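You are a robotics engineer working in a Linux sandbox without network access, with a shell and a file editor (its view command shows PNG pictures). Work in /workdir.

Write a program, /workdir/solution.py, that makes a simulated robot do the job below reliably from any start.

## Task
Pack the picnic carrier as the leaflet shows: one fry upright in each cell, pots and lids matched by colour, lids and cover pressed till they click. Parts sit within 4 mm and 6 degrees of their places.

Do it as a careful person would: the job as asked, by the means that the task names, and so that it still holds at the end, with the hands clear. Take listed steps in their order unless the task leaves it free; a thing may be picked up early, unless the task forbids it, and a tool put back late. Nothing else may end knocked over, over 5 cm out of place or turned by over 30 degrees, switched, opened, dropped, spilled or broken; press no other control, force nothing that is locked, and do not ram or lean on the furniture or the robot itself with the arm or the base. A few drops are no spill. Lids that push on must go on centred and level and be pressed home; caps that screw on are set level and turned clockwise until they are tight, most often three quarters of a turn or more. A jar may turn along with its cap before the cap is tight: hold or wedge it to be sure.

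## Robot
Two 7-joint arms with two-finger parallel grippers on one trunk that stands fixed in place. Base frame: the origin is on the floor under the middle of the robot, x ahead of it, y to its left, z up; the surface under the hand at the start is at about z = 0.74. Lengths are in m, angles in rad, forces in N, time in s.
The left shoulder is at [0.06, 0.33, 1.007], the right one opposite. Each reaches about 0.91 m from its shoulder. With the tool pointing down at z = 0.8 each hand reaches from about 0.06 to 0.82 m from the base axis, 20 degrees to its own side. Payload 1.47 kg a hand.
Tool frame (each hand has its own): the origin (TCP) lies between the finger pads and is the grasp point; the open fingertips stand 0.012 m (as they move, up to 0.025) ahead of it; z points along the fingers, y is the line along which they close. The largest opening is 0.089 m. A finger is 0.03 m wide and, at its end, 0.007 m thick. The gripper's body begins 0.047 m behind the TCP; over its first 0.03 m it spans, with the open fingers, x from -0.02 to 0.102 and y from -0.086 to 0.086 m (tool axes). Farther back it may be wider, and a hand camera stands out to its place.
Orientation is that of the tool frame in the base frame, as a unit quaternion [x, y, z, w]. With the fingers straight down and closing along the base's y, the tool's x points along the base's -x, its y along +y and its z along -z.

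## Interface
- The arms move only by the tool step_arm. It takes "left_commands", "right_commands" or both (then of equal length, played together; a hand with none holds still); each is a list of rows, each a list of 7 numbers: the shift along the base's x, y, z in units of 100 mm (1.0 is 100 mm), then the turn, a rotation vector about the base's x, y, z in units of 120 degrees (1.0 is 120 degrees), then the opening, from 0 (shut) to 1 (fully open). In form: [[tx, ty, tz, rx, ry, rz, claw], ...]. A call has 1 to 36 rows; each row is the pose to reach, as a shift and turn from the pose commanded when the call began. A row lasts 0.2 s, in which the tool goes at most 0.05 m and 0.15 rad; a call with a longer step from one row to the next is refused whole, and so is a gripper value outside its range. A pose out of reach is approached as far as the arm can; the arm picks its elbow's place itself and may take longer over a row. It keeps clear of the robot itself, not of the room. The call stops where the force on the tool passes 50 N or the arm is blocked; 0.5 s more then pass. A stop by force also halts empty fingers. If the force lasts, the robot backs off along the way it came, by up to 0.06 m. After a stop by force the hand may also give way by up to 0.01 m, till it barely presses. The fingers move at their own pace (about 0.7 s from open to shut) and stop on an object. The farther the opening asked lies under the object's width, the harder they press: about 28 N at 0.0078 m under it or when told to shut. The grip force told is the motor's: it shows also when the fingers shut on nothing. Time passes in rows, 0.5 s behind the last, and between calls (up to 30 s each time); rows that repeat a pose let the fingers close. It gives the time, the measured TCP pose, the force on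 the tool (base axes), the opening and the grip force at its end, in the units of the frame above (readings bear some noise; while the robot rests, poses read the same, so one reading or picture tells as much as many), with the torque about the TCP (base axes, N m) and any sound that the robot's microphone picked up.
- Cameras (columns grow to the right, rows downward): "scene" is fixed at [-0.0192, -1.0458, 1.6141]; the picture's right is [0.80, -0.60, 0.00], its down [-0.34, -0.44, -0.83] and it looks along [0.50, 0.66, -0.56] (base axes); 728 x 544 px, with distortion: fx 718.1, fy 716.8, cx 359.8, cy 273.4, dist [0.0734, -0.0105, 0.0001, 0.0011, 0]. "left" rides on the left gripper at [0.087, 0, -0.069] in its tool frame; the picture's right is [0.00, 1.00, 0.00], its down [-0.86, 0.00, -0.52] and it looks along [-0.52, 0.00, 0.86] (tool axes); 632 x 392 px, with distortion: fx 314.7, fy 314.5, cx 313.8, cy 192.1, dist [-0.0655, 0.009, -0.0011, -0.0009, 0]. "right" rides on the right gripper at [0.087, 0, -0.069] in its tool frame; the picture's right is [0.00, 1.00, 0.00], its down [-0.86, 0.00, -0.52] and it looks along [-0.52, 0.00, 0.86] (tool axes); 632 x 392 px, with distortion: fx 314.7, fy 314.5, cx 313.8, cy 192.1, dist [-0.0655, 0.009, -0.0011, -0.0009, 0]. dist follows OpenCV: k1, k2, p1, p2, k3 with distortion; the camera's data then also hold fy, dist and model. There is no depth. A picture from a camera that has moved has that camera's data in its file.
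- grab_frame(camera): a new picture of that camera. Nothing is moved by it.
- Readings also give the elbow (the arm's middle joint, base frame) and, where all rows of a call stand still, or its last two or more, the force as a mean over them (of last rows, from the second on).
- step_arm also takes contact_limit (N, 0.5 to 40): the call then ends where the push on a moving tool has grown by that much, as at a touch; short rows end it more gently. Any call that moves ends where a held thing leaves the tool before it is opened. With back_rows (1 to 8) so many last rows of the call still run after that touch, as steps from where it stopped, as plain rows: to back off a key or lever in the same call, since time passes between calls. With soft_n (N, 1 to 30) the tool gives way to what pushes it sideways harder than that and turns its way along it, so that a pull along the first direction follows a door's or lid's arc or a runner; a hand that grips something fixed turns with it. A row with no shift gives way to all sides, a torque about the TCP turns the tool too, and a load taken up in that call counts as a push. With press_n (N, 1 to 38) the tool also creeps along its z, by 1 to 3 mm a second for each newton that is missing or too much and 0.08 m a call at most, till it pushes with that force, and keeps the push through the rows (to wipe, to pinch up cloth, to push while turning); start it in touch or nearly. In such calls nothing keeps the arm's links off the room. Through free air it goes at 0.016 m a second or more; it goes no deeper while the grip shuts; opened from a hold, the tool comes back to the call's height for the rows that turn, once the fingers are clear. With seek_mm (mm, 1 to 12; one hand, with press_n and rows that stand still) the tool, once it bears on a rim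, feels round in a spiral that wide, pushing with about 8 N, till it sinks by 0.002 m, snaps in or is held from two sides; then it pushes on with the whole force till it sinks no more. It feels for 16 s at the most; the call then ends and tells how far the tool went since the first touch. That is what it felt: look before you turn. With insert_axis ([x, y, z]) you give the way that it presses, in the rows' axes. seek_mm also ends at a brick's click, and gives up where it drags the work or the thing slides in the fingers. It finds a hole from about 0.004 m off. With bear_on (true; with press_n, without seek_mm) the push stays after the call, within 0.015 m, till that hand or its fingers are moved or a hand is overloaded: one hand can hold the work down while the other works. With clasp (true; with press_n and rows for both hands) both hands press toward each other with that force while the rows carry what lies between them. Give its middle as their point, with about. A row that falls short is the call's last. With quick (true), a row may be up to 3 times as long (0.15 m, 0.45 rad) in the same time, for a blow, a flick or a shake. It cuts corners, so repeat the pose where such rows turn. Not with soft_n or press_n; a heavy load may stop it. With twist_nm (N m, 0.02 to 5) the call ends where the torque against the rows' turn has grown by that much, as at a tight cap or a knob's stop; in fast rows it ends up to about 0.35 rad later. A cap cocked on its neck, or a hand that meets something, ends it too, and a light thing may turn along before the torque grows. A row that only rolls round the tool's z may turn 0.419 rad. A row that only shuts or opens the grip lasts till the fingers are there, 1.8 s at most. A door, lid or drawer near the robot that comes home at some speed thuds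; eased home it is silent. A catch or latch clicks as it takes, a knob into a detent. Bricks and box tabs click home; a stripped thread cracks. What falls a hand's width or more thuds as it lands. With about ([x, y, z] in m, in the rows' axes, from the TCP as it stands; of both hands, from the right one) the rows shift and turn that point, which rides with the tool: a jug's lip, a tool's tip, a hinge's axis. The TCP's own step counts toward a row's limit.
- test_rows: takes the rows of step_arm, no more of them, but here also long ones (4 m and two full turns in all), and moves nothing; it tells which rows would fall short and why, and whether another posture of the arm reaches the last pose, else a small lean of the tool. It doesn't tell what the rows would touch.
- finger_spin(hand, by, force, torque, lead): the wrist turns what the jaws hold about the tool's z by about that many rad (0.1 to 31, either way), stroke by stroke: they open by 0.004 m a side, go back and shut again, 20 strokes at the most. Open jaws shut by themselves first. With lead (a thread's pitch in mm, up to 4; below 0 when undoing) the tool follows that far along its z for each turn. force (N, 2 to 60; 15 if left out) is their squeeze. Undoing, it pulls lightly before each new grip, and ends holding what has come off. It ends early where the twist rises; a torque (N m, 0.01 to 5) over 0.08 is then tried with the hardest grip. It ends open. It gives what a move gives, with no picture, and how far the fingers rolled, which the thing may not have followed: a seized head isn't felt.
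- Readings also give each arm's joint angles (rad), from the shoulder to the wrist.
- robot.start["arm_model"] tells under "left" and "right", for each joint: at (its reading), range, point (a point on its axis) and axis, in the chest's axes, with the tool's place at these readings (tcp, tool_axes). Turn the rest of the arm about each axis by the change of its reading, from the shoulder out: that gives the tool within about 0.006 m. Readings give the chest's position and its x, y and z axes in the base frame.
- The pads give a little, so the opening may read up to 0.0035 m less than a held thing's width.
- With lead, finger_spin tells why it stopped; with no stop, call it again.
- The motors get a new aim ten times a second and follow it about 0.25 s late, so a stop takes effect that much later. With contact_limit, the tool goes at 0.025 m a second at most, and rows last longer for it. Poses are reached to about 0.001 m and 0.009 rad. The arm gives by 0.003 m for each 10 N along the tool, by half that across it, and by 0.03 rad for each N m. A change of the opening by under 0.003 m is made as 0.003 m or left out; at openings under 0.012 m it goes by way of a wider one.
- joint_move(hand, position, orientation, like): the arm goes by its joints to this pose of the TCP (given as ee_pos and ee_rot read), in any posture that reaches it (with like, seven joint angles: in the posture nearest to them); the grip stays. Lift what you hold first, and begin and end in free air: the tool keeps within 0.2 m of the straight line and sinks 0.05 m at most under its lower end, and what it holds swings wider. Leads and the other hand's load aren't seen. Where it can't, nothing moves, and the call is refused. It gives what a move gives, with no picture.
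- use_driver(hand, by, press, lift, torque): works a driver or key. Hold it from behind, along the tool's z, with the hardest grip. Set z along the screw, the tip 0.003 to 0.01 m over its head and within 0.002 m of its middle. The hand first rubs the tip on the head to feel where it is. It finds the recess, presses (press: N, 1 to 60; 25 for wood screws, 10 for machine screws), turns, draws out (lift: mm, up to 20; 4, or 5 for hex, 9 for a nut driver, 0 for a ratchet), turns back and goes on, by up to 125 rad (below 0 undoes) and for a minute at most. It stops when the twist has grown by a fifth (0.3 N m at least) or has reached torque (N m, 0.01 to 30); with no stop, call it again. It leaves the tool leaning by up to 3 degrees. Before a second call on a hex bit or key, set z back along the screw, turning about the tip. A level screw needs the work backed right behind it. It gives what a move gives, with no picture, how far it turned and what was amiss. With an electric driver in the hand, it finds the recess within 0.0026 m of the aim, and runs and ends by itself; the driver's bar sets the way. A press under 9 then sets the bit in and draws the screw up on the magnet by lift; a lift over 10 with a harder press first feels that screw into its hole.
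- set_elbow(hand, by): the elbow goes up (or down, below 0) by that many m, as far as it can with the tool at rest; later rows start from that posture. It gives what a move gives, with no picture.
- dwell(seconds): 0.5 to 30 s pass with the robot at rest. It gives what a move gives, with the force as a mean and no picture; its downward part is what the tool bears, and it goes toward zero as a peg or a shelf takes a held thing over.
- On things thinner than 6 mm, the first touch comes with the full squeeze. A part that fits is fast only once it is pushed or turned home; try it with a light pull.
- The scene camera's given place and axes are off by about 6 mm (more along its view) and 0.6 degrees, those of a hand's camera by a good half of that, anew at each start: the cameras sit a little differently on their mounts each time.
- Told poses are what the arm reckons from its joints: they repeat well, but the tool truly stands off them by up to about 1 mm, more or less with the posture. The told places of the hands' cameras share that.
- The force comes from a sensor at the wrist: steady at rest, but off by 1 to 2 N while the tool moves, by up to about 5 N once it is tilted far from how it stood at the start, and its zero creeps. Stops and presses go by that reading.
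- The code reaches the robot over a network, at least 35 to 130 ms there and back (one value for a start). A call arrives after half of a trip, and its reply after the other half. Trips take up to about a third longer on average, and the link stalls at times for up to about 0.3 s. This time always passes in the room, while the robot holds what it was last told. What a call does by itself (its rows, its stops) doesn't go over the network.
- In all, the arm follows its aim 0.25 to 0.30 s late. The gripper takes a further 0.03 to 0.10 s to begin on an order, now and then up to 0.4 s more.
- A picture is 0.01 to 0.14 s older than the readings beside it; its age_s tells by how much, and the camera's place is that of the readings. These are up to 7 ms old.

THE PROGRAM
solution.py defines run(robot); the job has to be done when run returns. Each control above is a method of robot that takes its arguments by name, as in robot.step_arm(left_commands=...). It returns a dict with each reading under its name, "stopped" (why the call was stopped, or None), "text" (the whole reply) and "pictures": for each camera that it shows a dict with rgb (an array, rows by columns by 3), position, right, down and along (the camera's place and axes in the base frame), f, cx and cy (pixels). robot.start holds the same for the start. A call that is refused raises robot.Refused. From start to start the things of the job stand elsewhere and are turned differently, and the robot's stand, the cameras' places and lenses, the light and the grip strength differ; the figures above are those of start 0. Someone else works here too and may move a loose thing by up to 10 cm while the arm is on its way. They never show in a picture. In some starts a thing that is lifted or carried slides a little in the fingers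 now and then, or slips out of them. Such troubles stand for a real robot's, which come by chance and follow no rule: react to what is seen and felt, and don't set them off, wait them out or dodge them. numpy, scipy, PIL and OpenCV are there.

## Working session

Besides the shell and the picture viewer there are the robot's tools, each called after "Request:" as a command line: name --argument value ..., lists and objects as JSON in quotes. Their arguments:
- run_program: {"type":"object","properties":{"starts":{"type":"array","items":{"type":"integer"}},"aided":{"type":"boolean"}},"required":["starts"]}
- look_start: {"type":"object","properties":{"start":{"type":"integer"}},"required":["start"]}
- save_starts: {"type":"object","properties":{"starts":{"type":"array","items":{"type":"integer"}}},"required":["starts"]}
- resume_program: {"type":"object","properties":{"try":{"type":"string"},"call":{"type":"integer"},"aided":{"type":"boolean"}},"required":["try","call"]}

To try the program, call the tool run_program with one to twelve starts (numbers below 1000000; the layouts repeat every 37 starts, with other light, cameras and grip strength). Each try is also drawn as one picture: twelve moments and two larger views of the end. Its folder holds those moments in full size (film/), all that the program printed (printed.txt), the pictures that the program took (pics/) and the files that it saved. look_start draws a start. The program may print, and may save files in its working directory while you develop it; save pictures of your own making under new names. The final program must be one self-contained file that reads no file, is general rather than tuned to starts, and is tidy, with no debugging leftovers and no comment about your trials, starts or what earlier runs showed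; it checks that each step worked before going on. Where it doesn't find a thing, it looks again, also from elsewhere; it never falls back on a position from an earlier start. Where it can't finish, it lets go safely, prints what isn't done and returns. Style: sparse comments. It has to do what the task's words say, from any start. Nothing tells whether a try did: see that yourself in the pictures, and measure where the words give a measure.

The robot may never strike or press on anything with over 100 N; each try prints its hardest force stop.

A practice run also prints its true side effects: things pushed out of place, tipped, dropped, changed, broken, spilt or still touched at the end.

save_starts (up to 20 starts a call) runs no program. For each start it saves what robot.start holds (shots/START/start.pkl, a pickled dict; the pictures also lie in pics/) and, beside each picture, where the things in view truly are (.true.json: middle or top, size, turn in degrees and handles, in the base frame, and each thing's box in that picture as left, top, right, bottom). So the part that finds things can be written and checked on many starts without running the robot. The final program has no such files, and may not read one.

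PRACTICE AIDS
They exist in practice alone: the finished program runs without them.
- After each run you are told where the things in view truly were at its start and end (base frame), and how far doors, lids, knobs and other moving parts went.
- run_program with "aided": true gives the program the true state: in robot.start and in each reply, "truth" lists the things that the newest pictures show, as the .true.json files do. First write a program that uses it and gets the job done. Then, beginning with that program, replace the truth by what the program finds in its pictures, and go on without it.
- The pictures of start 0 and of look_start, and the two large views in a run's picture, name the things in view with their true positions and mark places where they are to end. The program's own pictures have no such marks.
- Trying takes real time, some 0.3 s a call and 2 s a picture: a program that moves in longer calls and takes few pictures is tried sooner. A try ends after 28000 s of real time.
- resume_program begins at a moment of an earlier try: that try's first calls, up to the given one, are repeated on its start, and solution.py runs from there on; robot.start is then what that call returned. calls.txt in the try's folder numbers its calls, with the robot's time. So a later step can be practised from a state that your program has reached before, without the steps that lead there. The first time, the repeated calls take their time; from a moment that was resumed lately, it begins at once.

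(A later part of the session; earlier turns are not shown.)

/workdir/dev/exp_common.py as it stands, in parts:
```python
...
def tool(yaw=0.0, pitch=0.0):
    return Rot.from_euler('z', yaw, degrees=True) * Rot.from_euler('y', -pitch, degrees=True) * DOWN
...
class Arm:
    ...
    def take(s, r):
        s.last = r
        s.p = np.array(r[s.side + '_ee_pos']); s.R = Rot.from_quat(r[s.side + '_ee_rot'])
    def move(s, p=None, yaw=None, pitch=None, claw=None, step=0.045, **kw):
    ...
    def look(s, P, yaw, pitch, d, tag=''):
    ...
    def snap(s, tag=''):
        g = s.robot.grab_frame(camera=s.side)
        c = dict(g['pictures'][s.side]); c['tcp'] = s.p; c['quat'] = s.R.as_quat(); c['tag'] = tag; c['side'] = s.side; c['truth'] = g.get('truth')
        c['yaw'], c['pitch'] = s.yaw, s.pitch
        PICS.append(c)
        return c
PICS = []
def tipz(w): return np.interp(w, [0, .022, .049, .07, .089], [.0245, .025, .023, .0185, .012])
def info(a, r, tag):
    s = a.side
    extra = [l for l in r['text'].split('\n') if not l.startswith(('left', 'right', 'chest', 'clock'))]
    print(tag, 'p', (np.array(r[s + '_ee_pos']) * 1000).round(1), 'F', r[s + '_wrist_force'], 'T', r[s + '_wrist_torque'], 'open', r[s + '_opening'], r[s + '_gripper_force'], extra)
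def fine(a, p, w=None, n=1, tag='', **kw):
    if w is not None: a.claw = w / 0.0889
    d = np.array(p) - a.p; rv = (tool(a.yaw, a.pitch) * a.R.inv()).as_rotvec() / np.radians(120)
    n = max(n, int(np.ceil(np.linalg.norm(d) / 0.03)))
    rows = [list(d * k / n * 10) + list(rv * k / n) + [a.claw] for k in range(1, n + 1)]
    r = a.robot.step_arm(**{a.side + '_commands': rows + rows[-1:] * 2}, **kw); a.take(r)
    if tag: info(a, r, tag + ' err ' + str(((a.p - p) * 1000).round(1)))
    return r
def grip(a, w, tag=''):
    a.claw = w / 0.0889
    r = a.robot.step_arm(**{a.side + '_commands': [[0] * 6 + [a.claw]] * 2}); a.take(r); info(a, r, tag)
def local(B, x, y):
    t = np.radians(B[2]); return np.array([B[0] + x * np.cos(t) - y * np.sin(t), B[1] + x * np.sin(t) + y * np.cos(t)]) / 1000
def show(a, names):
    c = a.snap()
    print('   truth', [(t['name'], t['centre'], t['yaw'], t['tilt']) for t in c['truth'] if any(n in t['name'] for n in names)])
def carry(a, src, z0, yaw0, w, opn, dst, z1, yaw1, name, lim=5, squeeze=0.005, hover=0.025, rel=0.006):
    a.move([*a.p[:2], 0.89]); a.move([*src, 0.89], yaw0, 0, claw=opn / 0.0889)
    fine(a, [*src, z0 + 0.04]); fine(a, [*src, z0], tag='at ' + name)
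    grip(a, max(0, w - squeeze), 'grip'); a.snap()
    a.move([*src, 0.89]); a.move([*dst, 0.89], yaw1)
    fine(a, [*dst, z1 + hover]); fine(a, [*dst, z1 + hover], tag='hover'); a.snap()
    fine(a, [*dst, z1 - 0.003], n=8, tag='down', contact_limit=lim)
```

View /workdir/tmp/m1.png

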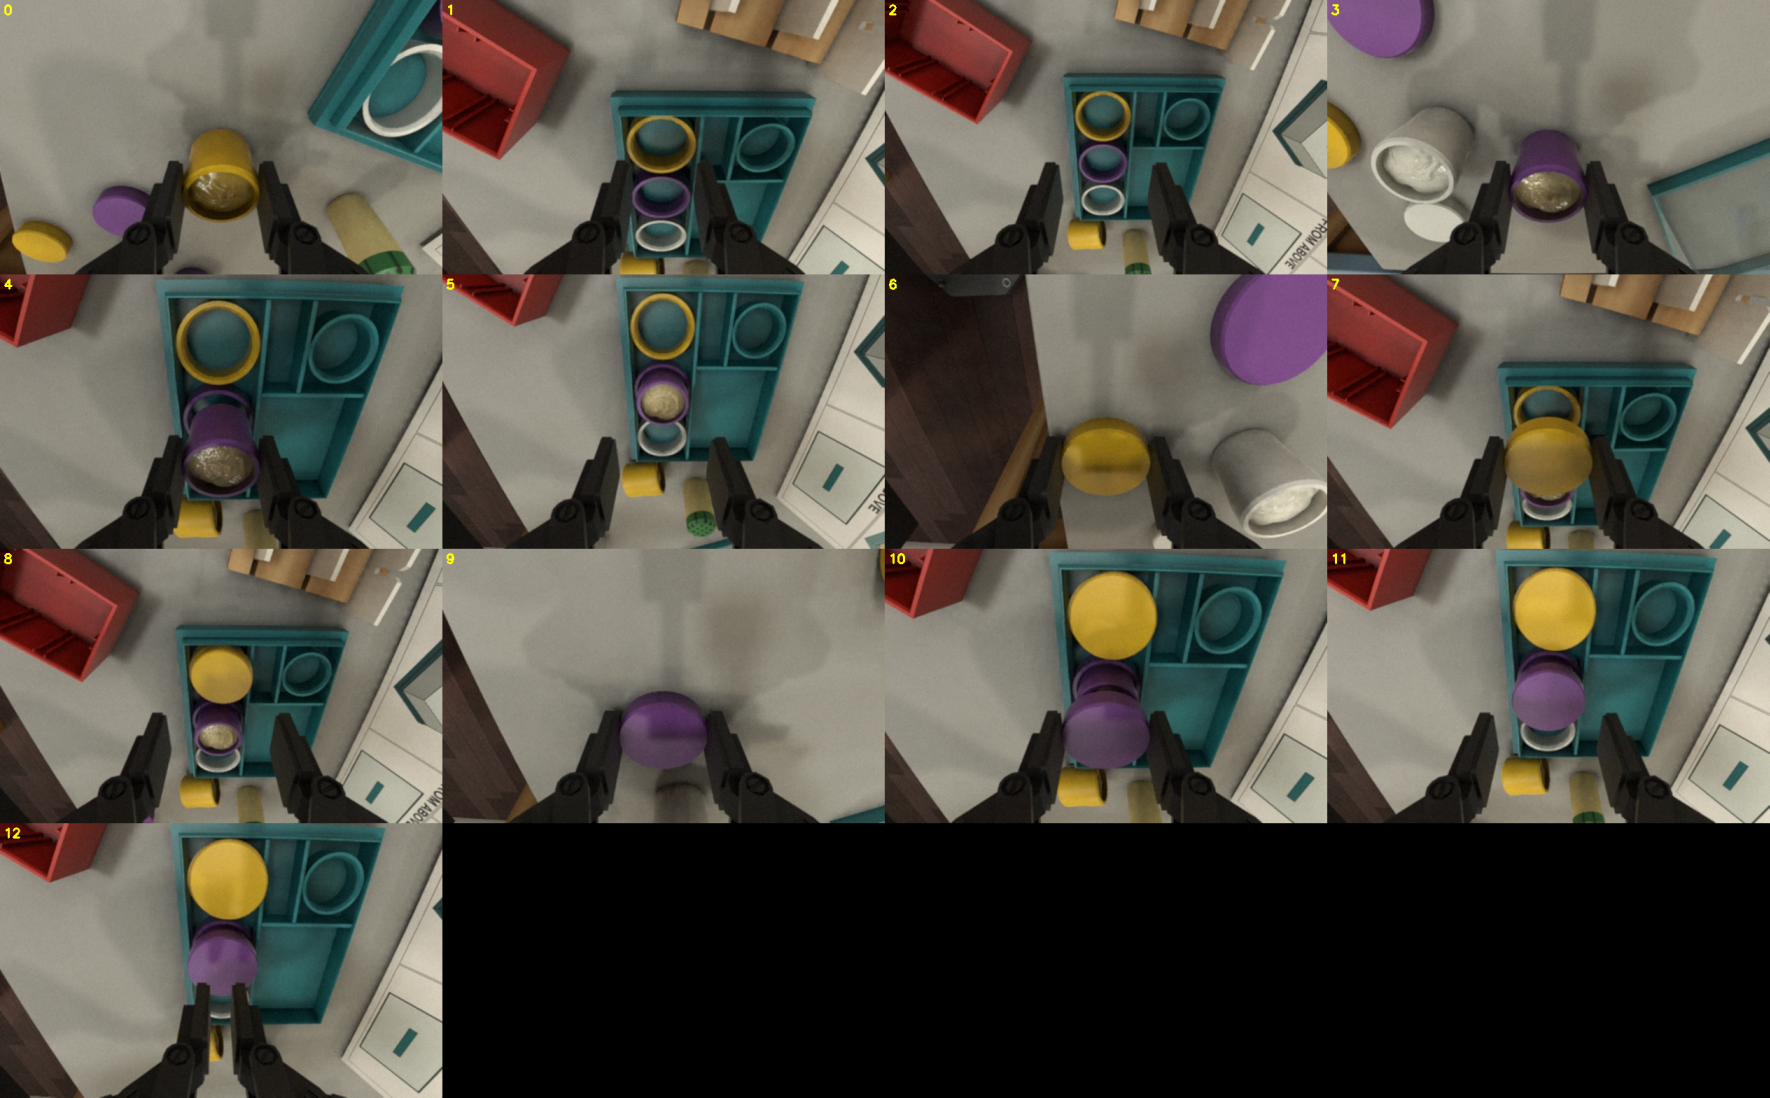

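```bash
cd /workdir
cat dev/exp_common.py > solution.py; cat >> solution.py <<'E'

def run(robot):
    R = Arm(robot, 'right'); L = Arm(robot, 'left')
    R.move([0.42, -0.35, 1.0], -30)
    B = (650.39, 16.85, 89.48); Z = 0.7405
    L.move([0.45, 0.3, 0.95], 30)
    z = Z + 0.049 + tipz(0.02)
    carry(L, (0.475, 0.304), z, 134, 0.02, 0.04, local(B, 53.5, -3.5), z + 0.006, 89.5, 'ice', hover=0.03, squeeze=0.008)
    grip(L, 0.026, 'release'); L.move([*L.p[:2], 0.87]); show(L, ['ice', 'base'])
    H = (492, 138.9, 143.54)
    z = Z + 0.034 + tipz(0.005)
    carry(L, local(H, 0, 31.75), z, 143.54, 0.0055, 0.025, local(B, -30, -27.5 - 31.75), z + 0.006, 269.48, 'holder', hover=0.03, squeeze=0.008)
    grip(L, 0.016, 'release'); L.move([*L.p[:2], 0.87]); show(L, ['holder', 'base'])
    K = (689.72, 181.18, -103.74)
    z = Z + 0.044 + tipz(0.003)
    def side_look():
        R.look([*L.p[:2], L.p[2] - 0.045], -10, 35, 0.3, 'side') if 0 else None
    carry(L, local(K, 0, 39.5), z, 76.26, 0.003, 0.02, local(B, -30, -27.5), z + 0.003, 89.48, 'long', hover=0.05, squeeze=0.008)
    grip(L, 0.014, 'release'); L.move([*L.p[:2], 0.87]); show(L, ['long', 'holder', 'base'])
    for y, x in [(-0.5, -16.5), (-40.5, 16.5)]:
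        carry(L, local(K, 0, y), z, 76.26, 0.003, 0.02, local(B, -30 + x, -27.5), z + 0.003 + 0.0165, 179.48, 'short', hover=0.037, squeeze=0.008)
        grip(L, 0.014, 'release'); L.move([*L.p[:2], 0.87]); show(L, ['short', 'holder', 'base'])
    for (fx, fy, az), cell, y0, p0, y1, p1, w in [((0.623, 0.320, 17), (0, -16.5), 17, 30, 179.48, -60, 0.0), ((0.611, 0.369, 11), (33, -16.5), 191, -50, -0.52, 40, 0.0165), ((0.600, 0.409, 18), (-33, -16.5), 198, -45, -0.52, 45, 0.012)]:
        d = np.array([np.cos(np.radians(az)), np.sin(np.radians(az)), 0]); s = 0.012
        G = np.array([fx, fy, Z + 0.0222]) - d * (0.038 - s)
        T = tool(y0, p0); p = G - T.apply([0, 0, 0.025])
        L.move([0.52, 0.25, 0.93], pitch=0); L.move([0.52, 0.3, 0.93], y0, 0)
        L.move([*p[:2], 0.9], y0, p0, claw=0.032 / 0.0889); fine(L, p + [0, 0, 0.04]); L.snap(); fine(L, p, tag='at fry', n=6, contact_limit=4)
        grip(L, w, 'grip'); L.snap(); L.move([*p[:2], 0.86]); L.move([0.52, 0.25, 0.9], pitch=0); L.move([0.52, 0.2, 0.9], y1, 0)
        T = tool(y1, p1); p = np.array([*local(B, -30 + cell[0], -27.5 + cell[1]), Z + 0.009 + 0.076 - s]) - T.apply([0, 0, 0.025])
        L.move(p + [0, 0, 0.075], y1, p1); fine(L, p + [0, 0, 0.06], tag='hover'); L.snap()
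        fine(L, p - [0, 0, 0.003], n=12, tag='down', contact_limit=2)
        grip(L, 0.025, 'release'); fine(L, L.p + [0, 0, 0.05], n=4); show(L, ['zucc', 'holder', 'base'])
    L.move([0.5, 0.35, 0.95], pitch=0); L.move(yaw=40)
    C = (751.22, -367.64, -62.06); Z = 0.7416
    z = Z + 0.086 + tipz(0.015)
    R.move([0.6, -0.35, 0.92], -62.06, 0)
    R.move([*local(C, 0, 0), 0.9], claw=0.04 / 0.0889); fine(R, [*local(C, 0, 0), z], tag='at cover', n=6, contact_limit=4); grip(R, 0, 'grip'); R.snap()
    R.move([*local(C, 0, 0), 0.9]); R.move([0.68, -0.3, 0.96]); B = (651.97, 18.36, 89.5); R.move([*local(B, 0, 0), 0.955], -90.5); R.snap()
    fine(R, [*local(B, 0, 0), z + 0.035], n=4, tag='hover'); R.snap()
    fine(R, [*local(B, 0, 0), z + 0.012], n=8, tag='down', contact_limit=3); R.snap()
    for f in (6, 10, 15, 20, 25, 30):
        r = robot.step_arm(right_commands=[[0] * 6 + [R.claw]] * 6, press_n=f, soft_n=2); R.take(r); info(R, r, 'press_n %d' % f)
    grip(R, 0.04, 'release'); R.move(R.p + [0, 0, 0.05]); show(R, ['cover', 'base'])
    pickle.dump(PICS, open('exp.pkl', 'wb'))
E
```

```text
(no output)
```

Request:
run_program --starts '[0]' --aided true

```text
start 0: the program ran to its end; ended at 244 s after 161 calls; force stops 0; side effects: none; picture: runs/009_start0/film.png
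truly, at the start (base frame, m): carrier base middle [0.651, 0.017, 0.754], turned 90.0 degrees; mayonnaise pot middle [0.499, -0.277, 0.761], turned -90.0 degrees; horseradish pot middle [0.567, -0.292, 0.761], turned -140.0 degrees; mustard pot middle [0.537, -0.12, 0.761], turned -112.0 degrees; ice pack middle [0.475, 0.304, 0.771], turned 134.0 degrees; parmesan shaker middle [0.659, -0.137, 0.773], turned 143.0 degrees; fry holder middle [0.492, 0.139, 0.765], turned 144.0 degrees; long divider middle [0.728, 0.172, 0.771], turned -104.0 degrees; short divider middle [0.69, 0.182, 0.771], turned -104.0 degrees; short divider middle [0.651, 0.191, 0.771], turned -104.0 degrees; zucchini fry middle [0.6, 0.409, 0.762], turned -72.0 degrees; zucchini fry middle [0.611, 0.369, 0.762], turned -79.0 degrees; zucchini fry middle [0.623, 0.32, 0.762], turned -73.0 degrees; zucchini fry middle [0.704, 0.44, 0.762], turned -77.0 degrees; zucchini fry middle [0.716, 0.391, 0.762], turned -71.0 degrees; zucchini fry middle [0.727, 0.349, 0.762], turned -75.0 degrees
truly, at the end (base frame, m): carrier base middle [0.656, 0.017, 0.754], turned 90.0 degrees; mayonnaise pot middle [0.499, -0.277, 0.761], turned -90.0 degrees; horseradish pot middle [0.567, -0.292, 0.761], turned -140.0 degrees; mustard pot middle [0.537, -0.12, 0.761], turned -112.0 degrees; ice pack middle [0.658, 0.071, 0.777], turned 90.0 degrees; parmesan shaker middle [0.659, -0.137, 0.773], turned 143.0 degrees; fry holder middle [0.683, -0.011, 0.771], turned -90.0 degrees; long divider middle [0.666, -0.012, 0.773], turned -90.0 degrees; short divider middle [0.694, -0.066, 0.781], turned 0.0 degrees; short divider middle [0.683, -0.027, 0.804], turned 22.0 degrees; zucchini fry middle [0.683,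 0.009, 0.781], turned -71.0 degrees; zucchini fry middle [0.742, 0.053, 0.749], turned 179.0 degrees; zucchini fry middle [0.753, 0.077, 0.766], turned 148.0 degrees; zucchini fry middle [0.704, 0.44, 0.762], turned -77.0 degrees; zucchini fry middle [0.716, 0.391, 0.762], turned -71.0 degrees; zucchini fry middle [0.727, 0.349, 0.762], turned -75.0 degrees
[558.8 395.9 780.7] F [-0.2, 0.2, 0.2] T [-0.01, 0.01, 0.0] open 0.0316 0.0 []
grip p [558.8 395.9 780.7] F [-0.1, 0.3, 0.2] T [-0.02, 0.02, 0.0] open 0.0199 27.8 []
hover err [0.1 1.2 0. ] p [676.2 -45.2 891.2] F [0.0, 0.5, -0.2] T [-0.05, 0.03, -0.03] open 0.0199 27.5 []
down err [ 0.4  1.2 53.5] p [676.5 -45.2 881.7] F [0.1, 0.2, 0.7] T [0.01, -0.01, 0.02] open 0.0199 28.2 ["stopped in row 4 (left hand): the force on the tool changed by as much as was asked; the commanded pose now lies on the row's line, as far along as the tool got"]
release p [675.8 -46.3 881.4] F [0.0, 0.2, 0.0] T [-0.01, 0.03, 0.0] open 0.025 0.1 []
   truth [('carrier base', [0.656, 0.017, 0.754], 90.0, 0), ('fry holder', [0.683, -0.012, 0.771], -90.0, 0), ('zucchini fry', [0.693, -0.045, 0.837], 89.0, 0), ('zucchini fry', [0.744, 0.053, 0.749], 177.0, 90), ('zucchini fry', [0.742, 0.076, 0.771], 144.0, 74), ('zucchini fry', [0.704, 0.44, 0.762], -77.0, 90), ('zucchini fry', [0.716, 0.391, 0.762], -71.0, 90), ('zucchini fry', [0.727, 0.349, 0.762], -75.0, 90)]
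at cover err [-0.2  0.4 -0.7] p [ 751.  -367.2  851.7] F [-0.4, 0.2, -0.2] T [-0.03, -0.07, 0.01] open 0.0402 0.0 []
grip p [ 750.9 -367.2  852. ] F [-0.7, -0.1, -0.7] T [-0.12, -0.27, -0.02] open 0.016 28.3 []
hover err [ 2.9 -0.3  6.6] p [654.9  18.1 894. ] F [-1.1, -2.1, 6.4] T [0.08, -0.59, -0.03] open 0.016 28.0 []
down err [ 3.  -0.6 28.2] p [655.   17.8 892.6] F [-0.2, -0.6, -1.1] T [-0.03, -0.13, -0.05] open 0.0164 28.2 ["stopped in row 3 (right hand): the force on the tool changed by as much as was asked; the commanded pose now lies on the row's line, as far along as the tool got"]
press_n 6 p [657.   17.4 890.6] F [-1.2, -2.1, 3.5] T [-0.09, -0.34, -0.06] open 0.0164 27.7 []
press_n 10 p [657.3  16.6 889.2] F [-1.2, -2.6, 6.6] T [-0.06, -0.51, -0.08] open 0.0164 28.0 []
press_n 15 p [658.3  15.9 887.2] F [1.2, -0.8, 11.8] T [-0.16, -0.38, -0.08] open 0.0164 28.2 []
press_n 20 p [659.   16.  886.7] F [-0.4, -1.3, 18.1] T [-0.28, -0.26, -0.2] open 0.0164 27.9 []
press_n 25 p [659.5  16.4 886.2] F [-0.8, -1.5, 22.4] T [-0.25, -0.42, -0.35] open 0.0164 27.9 []
press_n 30 p [660.4  16.8 885.9] F [-1.3, -1.3, 26.8] T [-0.27, -0.32, -0.45] open 0.0164 27.3 []
release p [660.4  17.  886.4] F [-0.1, 0.1, 0.0] T [0.0, -0.01, 0.0] open 0.0398 0.1 []
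short right [0.66  0.017 0.936] -90.5 0 0.0269 0.043 None slack 0.007 [0.735, 1.035, -0.592, 0.71, 0.51, 1.534, -1.213]
   truth [('carrier base', [0.656, 0.017, 0.754], 90.0, 0)]
```

```bash
cd /workdir; ls; ls runs; cat runs/009_start0/printed.txt | head -150
```

```text
dev
pics
runs
shots
solution.py
start0
tmp
003_start4
004_start0
005_start0
006_start0
007_start0
008_start0
009_start0
at ice err [-0.4 -0.1  0.1] p [474.6 303.9 814.6] F [0.0, -0.1, 0.0] T [0.02, -0.01, 0.0] open 0.0398 0.0 []
grip p [474.6 303.9 814.6] F [0.0, -0.1, 0.3] T [0.0, -0.01, 0.0] open 0.0203 22.6 []
hover err [ 0.3 -0.2  0.7] p [654.7  70.1 851.2] F [0.0, 0.2, -0.6] T [-0.02, -0.01, 0.01] open 0.0203 22.2 []
down err [-0.2 -0.   3.2] p [654.2  70.3 820.7] F [0.2, 0.2, 0.4] T [-0.02, -0.01, 0.01] open 0.0203 22.3 ["stopped in row 9 (left hand): the force on the tool changed by as much as was asked; the commanded pose now lies on the row's line, as far along as the tool got"]
release p [654.2  70.3 820.7] F [0.0, 0.0, 0.2] T [0.0, 0.0, 0.0] open 0.0257 0.0 []
   truth [('carrier base', [0.651, 0.017, 0.754], 90.0, 0), ('ice pack', [0.655, 0.07, 0.777], 89.0, 0)]
at holder err [ 0.2 -0.1 -0.4] p [473.3 113.3 798.7] F [0.1, 0.0, -0.2] T [0.01, 0.02, 0.0] open 0.0257 0.0 []
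grip p [473.2 113.3 798.8] F [-0.1, 0.0, 0.0] T [0.03, 0.02, 0.01] open 0.0051 27.1 []
short left [ 0.709 -0.014  0.89 ] 269.48 0 0.0227 0.186 None slack -0.023 [0.641, 1.239, -0.805, 0.414, 0.752, 1.602, 1.721]
hover err [-19.5   8.2  40.4] p [689.9  -5.5 875.5] F [0.3, 0.4, -0.5] T [-0.04, 0.01, 0.02] open 0.0051 27.4 []
down err [-18.2   6.5  63.9] p [691.2  -7.2 866. ] F [0.0, -0.1, 0.0] T [0.05, 0.01, 0.0] open 0.0051 27.0 ["stopped in row 3 (left hand): the force on the tool changed by as much as was asked; the commanded pose now lies on the row's line, as far along as the tool got"]
release p [691.7  -7.7 865.9] F [0.0, 0.1, -0.1] T [-0.02, 0.0, 0.01] open 0.016 0.0 []
   truth [('carrier base', [0.651, 0.017, 0.754], 90.0, 0), ('fry holder', [0.676, -0.012, 0.789], -84.0, 13)]
short left [ 0.691 -0.007  0.89 ] 269.48 0 0.0188 0.001 None slack -0.003 [0.595, 1.264, -0.6, 0.372, 0.567, 1.566, 1.95]
at long err [ 0.4 -0.1 -0.3] p [728.5 171.7 808.8] F [0.0, 0.1, -0.2] T [-0.01, -0.01, 0.01] open 0.0199 0.0 []
grip p [728.5 171.7 808.7] F [0.1, 0.1, -0.2] T [-0.01, 0.0, 0.01] open 0.0027 24.6 []
hover err [-0.3 -0.3 -0.8] p [677.3 -13.7 861.3] F [0.4, 0.3, -0.4] T [-0.05, 0.07, 0.01] open 0.0027 24.9 []
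down err [-0.1 -0.  18.7] p [677.5 -13.4 827.8] F [-0.3, 0.2, -0.6] T [0.0, 0.03, 0.02] open 0.0027 24.8 ["stopped in row 7 (left hand): the force on the tool changed by as much as was asked; the commanded pose now lies on the row's line, as far along as the tool got"]
release p [677.5 -13.5 828.9] F [0.1, 0.0, -0.5] T [0.0, 0.03, 0.0] open 0.014 0.0 []
   truth [('carrier base', [0.656, 0.017, 0.754], 90.0, 0), ('fry holder', [0.682, -0.012, 0.771], -90.0, 0), ('long divider', [0.666, -0.012, 0.773], -90.0, 26)]
at short err [-0.2 -0.6 -0.5] p [689.  180.7 808.6] F [0.1, 0.0, -0.2] T [0.0, 0.0, 0.01] open 0.0199 0.0 []
grip p [689.  180.7 808.7] F [0.0, 0.0, -0.1] T [0.01, -0.01, 0.02] open 0.0031 25.3 []
hover err [ 0.7 -0.7  0.4] p [678.2 -30.6 866. ] F [-0.2, 0.0, -0.5] T [-0.01, -0.03, 0.01] open 0.0027 25.4 []
down err [ 0.2 -0.2 33.1] p [677.7 -30.1 858.7] F [-0.4, 0.1, 0.5] T [-0.01, 0.0, 0.01] open 0.0027 25.3 ["stopped in row 3 (left hand): the force on the tool changed by as much as was asked; the commanded pose now lies on the row's line, as far along as the tool got"]
release p [677.7 -30.1 858.6] F [-0.1, 0.2, -0.2] T [-0.03, -0.01, 0.01] open 0.014 0.0 []
   truth [('carrier base', [0.656, 0.017, 0.754], 90.0, 0), ('fry holder', [0.682, -0.012, 0.771], -90.0, 0), ('short divider', [0.681, -0.028, 0.803], 0.0, 40), ('short divider', [0.649, 0.192, 0.771], -104.0, 0)]
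short left [ 0.678 -0.031  0.89 ] 179.48 0 0.0161 0.003 None slack -0.003 [0.546, 1.201, -0.087, 0.431, 0.084, 1.513, 0.501]
at short err [-0.2 -0.1 -0.1] p [650.2 190.7 809. ] F [-0.3, 0.0, 0.2] T [-0.01, -0.04, 0.01] open 0.0199 0.0 []
grip p [650.2 190.7 809.1] F [-0.2, 0.1, 0.3] T [0.0, -0.02, 0.0] open 0.0027 25.7 []
hover err [0.6 0.3 1.1] p [678.4   3.4 866.7] F [0.3, 0.1, 0.1] T [-0.02, 0.04, 0.01] open 0.0027 25.5 []
down err [ 0.8  0.2 33.2] p [678.6   3.3 858.8] F [-0.2, 0.2, 0.1] T [-0.04, 0.0, 0.0] open 0.0027 25.4 ["stopped in row 4 (left hand): the force on the tool changed by as much as was asked; the commanded pose now lies on the row's line, as far along as the tool got"]
release p [678.6   3.4 858.8] F [-0.2, 0.2, 0.1] T [-0.05, -0.01, 0.0] open 0.014 0.0 []
   truth [('carrier base', [0.656, 0.017, 0.754], 90.0, 0), ('fry holder', [0.682, -0.012, 0.771], -90.0, 0), ('short divider', [0.681, -0.028, 0.803], 0.0, 40), ('short divider', [0.681, 0.005, 0.803], 1.0, 39)]
at fry err [-0.1 -0.2 -0.7] p [586.1 308.5 783.7] F [0.0, 0.1, -0.1] T [-0.01, 0.0, 0.02] open 0.032 0.0 []
grip p [586.1 308.5 783.7] F [-0.1, 0.2, -0.1] T [-0.03, 0.0, 0.01] open 0.0195 27.9 []
hover err [-0.4  0.1 -0.2] p [672.1 -13.3 885.8] F [-0.1, -0.1, -0.4] T [0.0, 0.0, 0.03] open 0.0191 27.8 []
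down err [-0.1  0.5 55.7] p [672.4 -12.9 878.7] F [0.2, -0.2, 0.9] T [0.02, 0.03, 0.05] open 0.0191 28.2 ["stopped in row 3 (left hand): the force on the tool changed by as much as was asked; the commanded pose now lies on the row's line, as far along as the tool got"]
release p [672.4 -12.9 878.7] F [0.0, -0.2, 0.3] T [0.02, 0.07, 0.05] open 0.025 0.0 []
   truth [('carrier base', [0.656, 0.017, 0.754], 90.0, 0), ('fry holder', [0.682, -0.012, 0.771], -90.0, 0), ('zucchini fry', [0.6, 0.409, 0.762], -72.0, 90), ('zucchini fry', [0.611, 0.369, 0.762], -79.0, 90), ('zucchini fry', [0.693, -0.009, 0.838], 89.0, 5), ('zucchini fry', [0.704, 0.44, 0.762], -77.0, 90), ('zucchini fry', [0.716, 0.391, 0.762], -71.0, 90), ('zucchini fry', [0.727, 0.349, 0.762], -75.0, 90)]
at fry err [ 0.  -0.1 -0.1] p [566.7 360.3 778.7] F [-0.1, 0.3, 0.3] T [-0.03, 0.03, -0.01] open 0.032 0.1 []
grip p [566.6 360.4 778.7] F [-0.2, 0.5, 0.3] T [-0.05, 0.03, -0.02] open 0.0203 10.5 []
hover err [ 0.4 -0.8 -0.5] p [678.7  18.8 892.2] F [-0.3, 0.1, 0.6] T [0.01, 0.03, 0.03] open 0.0203 9.9 []
down err [ 0.7 -0.8 62.4] p [679.   18.8 892.1] F [-0.1, 0.6, 0.7] T [-0.05, 0.03, -0.02] open 0.0203 10.6 ["stopped in row 2 (left hand): the force on the tool changed by as much as was asked; the commanded pose now lies on the row's line, as far along as the tool got"]
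release p [679.   18.8 892.4] F [0.0, 0.5, 0.9] T [-0.05, 0.02, -0.01] open 0.0246 0.0 []
   truth [('carrier base', [0.656, 0.017, 0.754], 90.0, 0), ('fry holder', [0.683, -0.012, 0.771], -90.0, 0), ('zucchini fry', [0.6, 0.409, 0.762], -74.0, 90), ('zucchini fry', [0.744, 0.053, 0.749], 177.0, 90), ('zucchini fry', [0.742, 0.076, 0.771], 144.0, 74), ('zucchini fry', [0.704, 0.44, 0.762], -77.0, 90), ('zucchini fry', [0.716, 0.391, 0.762], -71.0, 90), ('zucchini fry', [0.727, 0.349, 0.762], -75.0, 90)]
at fry err [0.3 0.4 0.3] p [558.8 395.9 780.7] F [-0.2, 0.2, 0.2] T [-0.01, 0.01, 0.0] open 0.0316 0.0 []
grip p [558.8 395.9 780.7] F [-0.1, 0.3, 0.2] T [-0.02, 0.02, 0.0] open 0.0199 27.8 []
hover err [0.1 1.2 0. ] p [676.2 -45.2 891.2] F [0.0, 0.5, -0.2] T [-0.05, 0.03, -0.03] open 0.0199 27.5 []
down err [ 0.4  1.2 53.5] p [676.5 -45.2 881.7] F [0.1, 0.2, 0.7] T [0.01, -0.01, 0.02] open 0.0199 28.2 ["stopped in row 4 (left hand): the force on the tool changed by as much as was asked; the commanded pose now lies on the row's line, as far along as the tool got"]
release p [675.8 -46.3 881.4] F [0.0, 0.2, 0.0] T [-0.01, 0.03, 0.0] open 0.025 0.1 []
   truth [('carrier base', [0.656, 0.017, 0.754], 90.0, 0), ('fry holder', [0.683, -0.012, 0.771], -90.0, 0), ('zucchini fry', [0.693, -0.045, 0.837], 89.0, 0), ('zucchini fry', [0.744, 0.053, 0.749], 177.0, 90), ('zucchini fry', [0.742, 0.076, 0.771], 144.0, 74), ('zucchini fry', [0.704, 0.44, 0.762], -77.0, 90), ('zucchini fry', [0.716, 0.391, 0.762], -71.0, 90), ('zucchini fry', [0.727, 0.349, 0.762], -75.0, 90)]
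at cover err [-0.2  0.4 -0.7] p [ 751.  -367.2  851.7] F [-0.4, 0.2, -0.2] T [-0.03, -0.07, 0.01] open 0.0402 0.0 []
grip p [ 750.9 -367.2  852. ] F [-0.7, -0.1, -0.7] T [-0.12, -0.27, -0.02] open 0.016 28.3 []
hover err [ 2.9 -0.3  6.6] p [654.9  18.1 894. ] F [-1.1, -2.1, 6.4] T [0.08, -0.59, -0.03] open 0.016 28.0 []
down err [ 3.  -0.6 28.2] p [655.   17.8 892.6] F [-0.2, -0.6, -1.1] T [-0.03, -0.13, -0.05] open 0.0164 28.2 ["stopped in row 3 (right hand): the force on the tool changed by as much as was asked; the commanded pose now lies on the row's line, as far along as the tool got"]
press_n 6 p [657.   17.4 890.6] F [-1.2, -2.1, 3.5] T [-0.09, -0.34, -0.06] open 0.0164 27.7 []
press_n 10 p [657.3  16.6 889.2] F [-1.2, -2.6, 6.6] T [-0.06, -0.51, -0.08] open 0.0164 28.0 []
press_n 15 p [658.3  15.9 887.2] F [1.2, -0.8, 11.8] T [-0.16, -0.38, -0.08] open 0.0164 28.2 []
press_n 20 p [659.   16.  886.7] F [-0.4, -1.3, 18.1] T [-0.28, -0.26, -0.2] open 0.0164 27.9 []
press_n 25 p [659.5  16.4 886.2] F [-0.8, -1.5, 22.4] T [-0.25, -0.42, -0.35] open 0.0164 27.9 []
press_n 30 p [660.4  16.8 885.9] F [-1.3, -1.3, 26.8] T [-0.27, -0.32, -0.45] open 0.0164 27.3 []
release p [660.4  17.  886.4] F [-0.1, 0.1, 0.0] T [0.0, -0.01, 0.0] open 0.0398 0.1 []
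short right [0.66  0.017 0.936] -90.5 0 0.0269 0.043 None slack 0.007 [0.735, 1.035, -0.592, 0.71, 0.51, 1.534, -1.213]
   truth [('carrier base', [0.656, 0.017, 0.754], 90.0, 0)]
```

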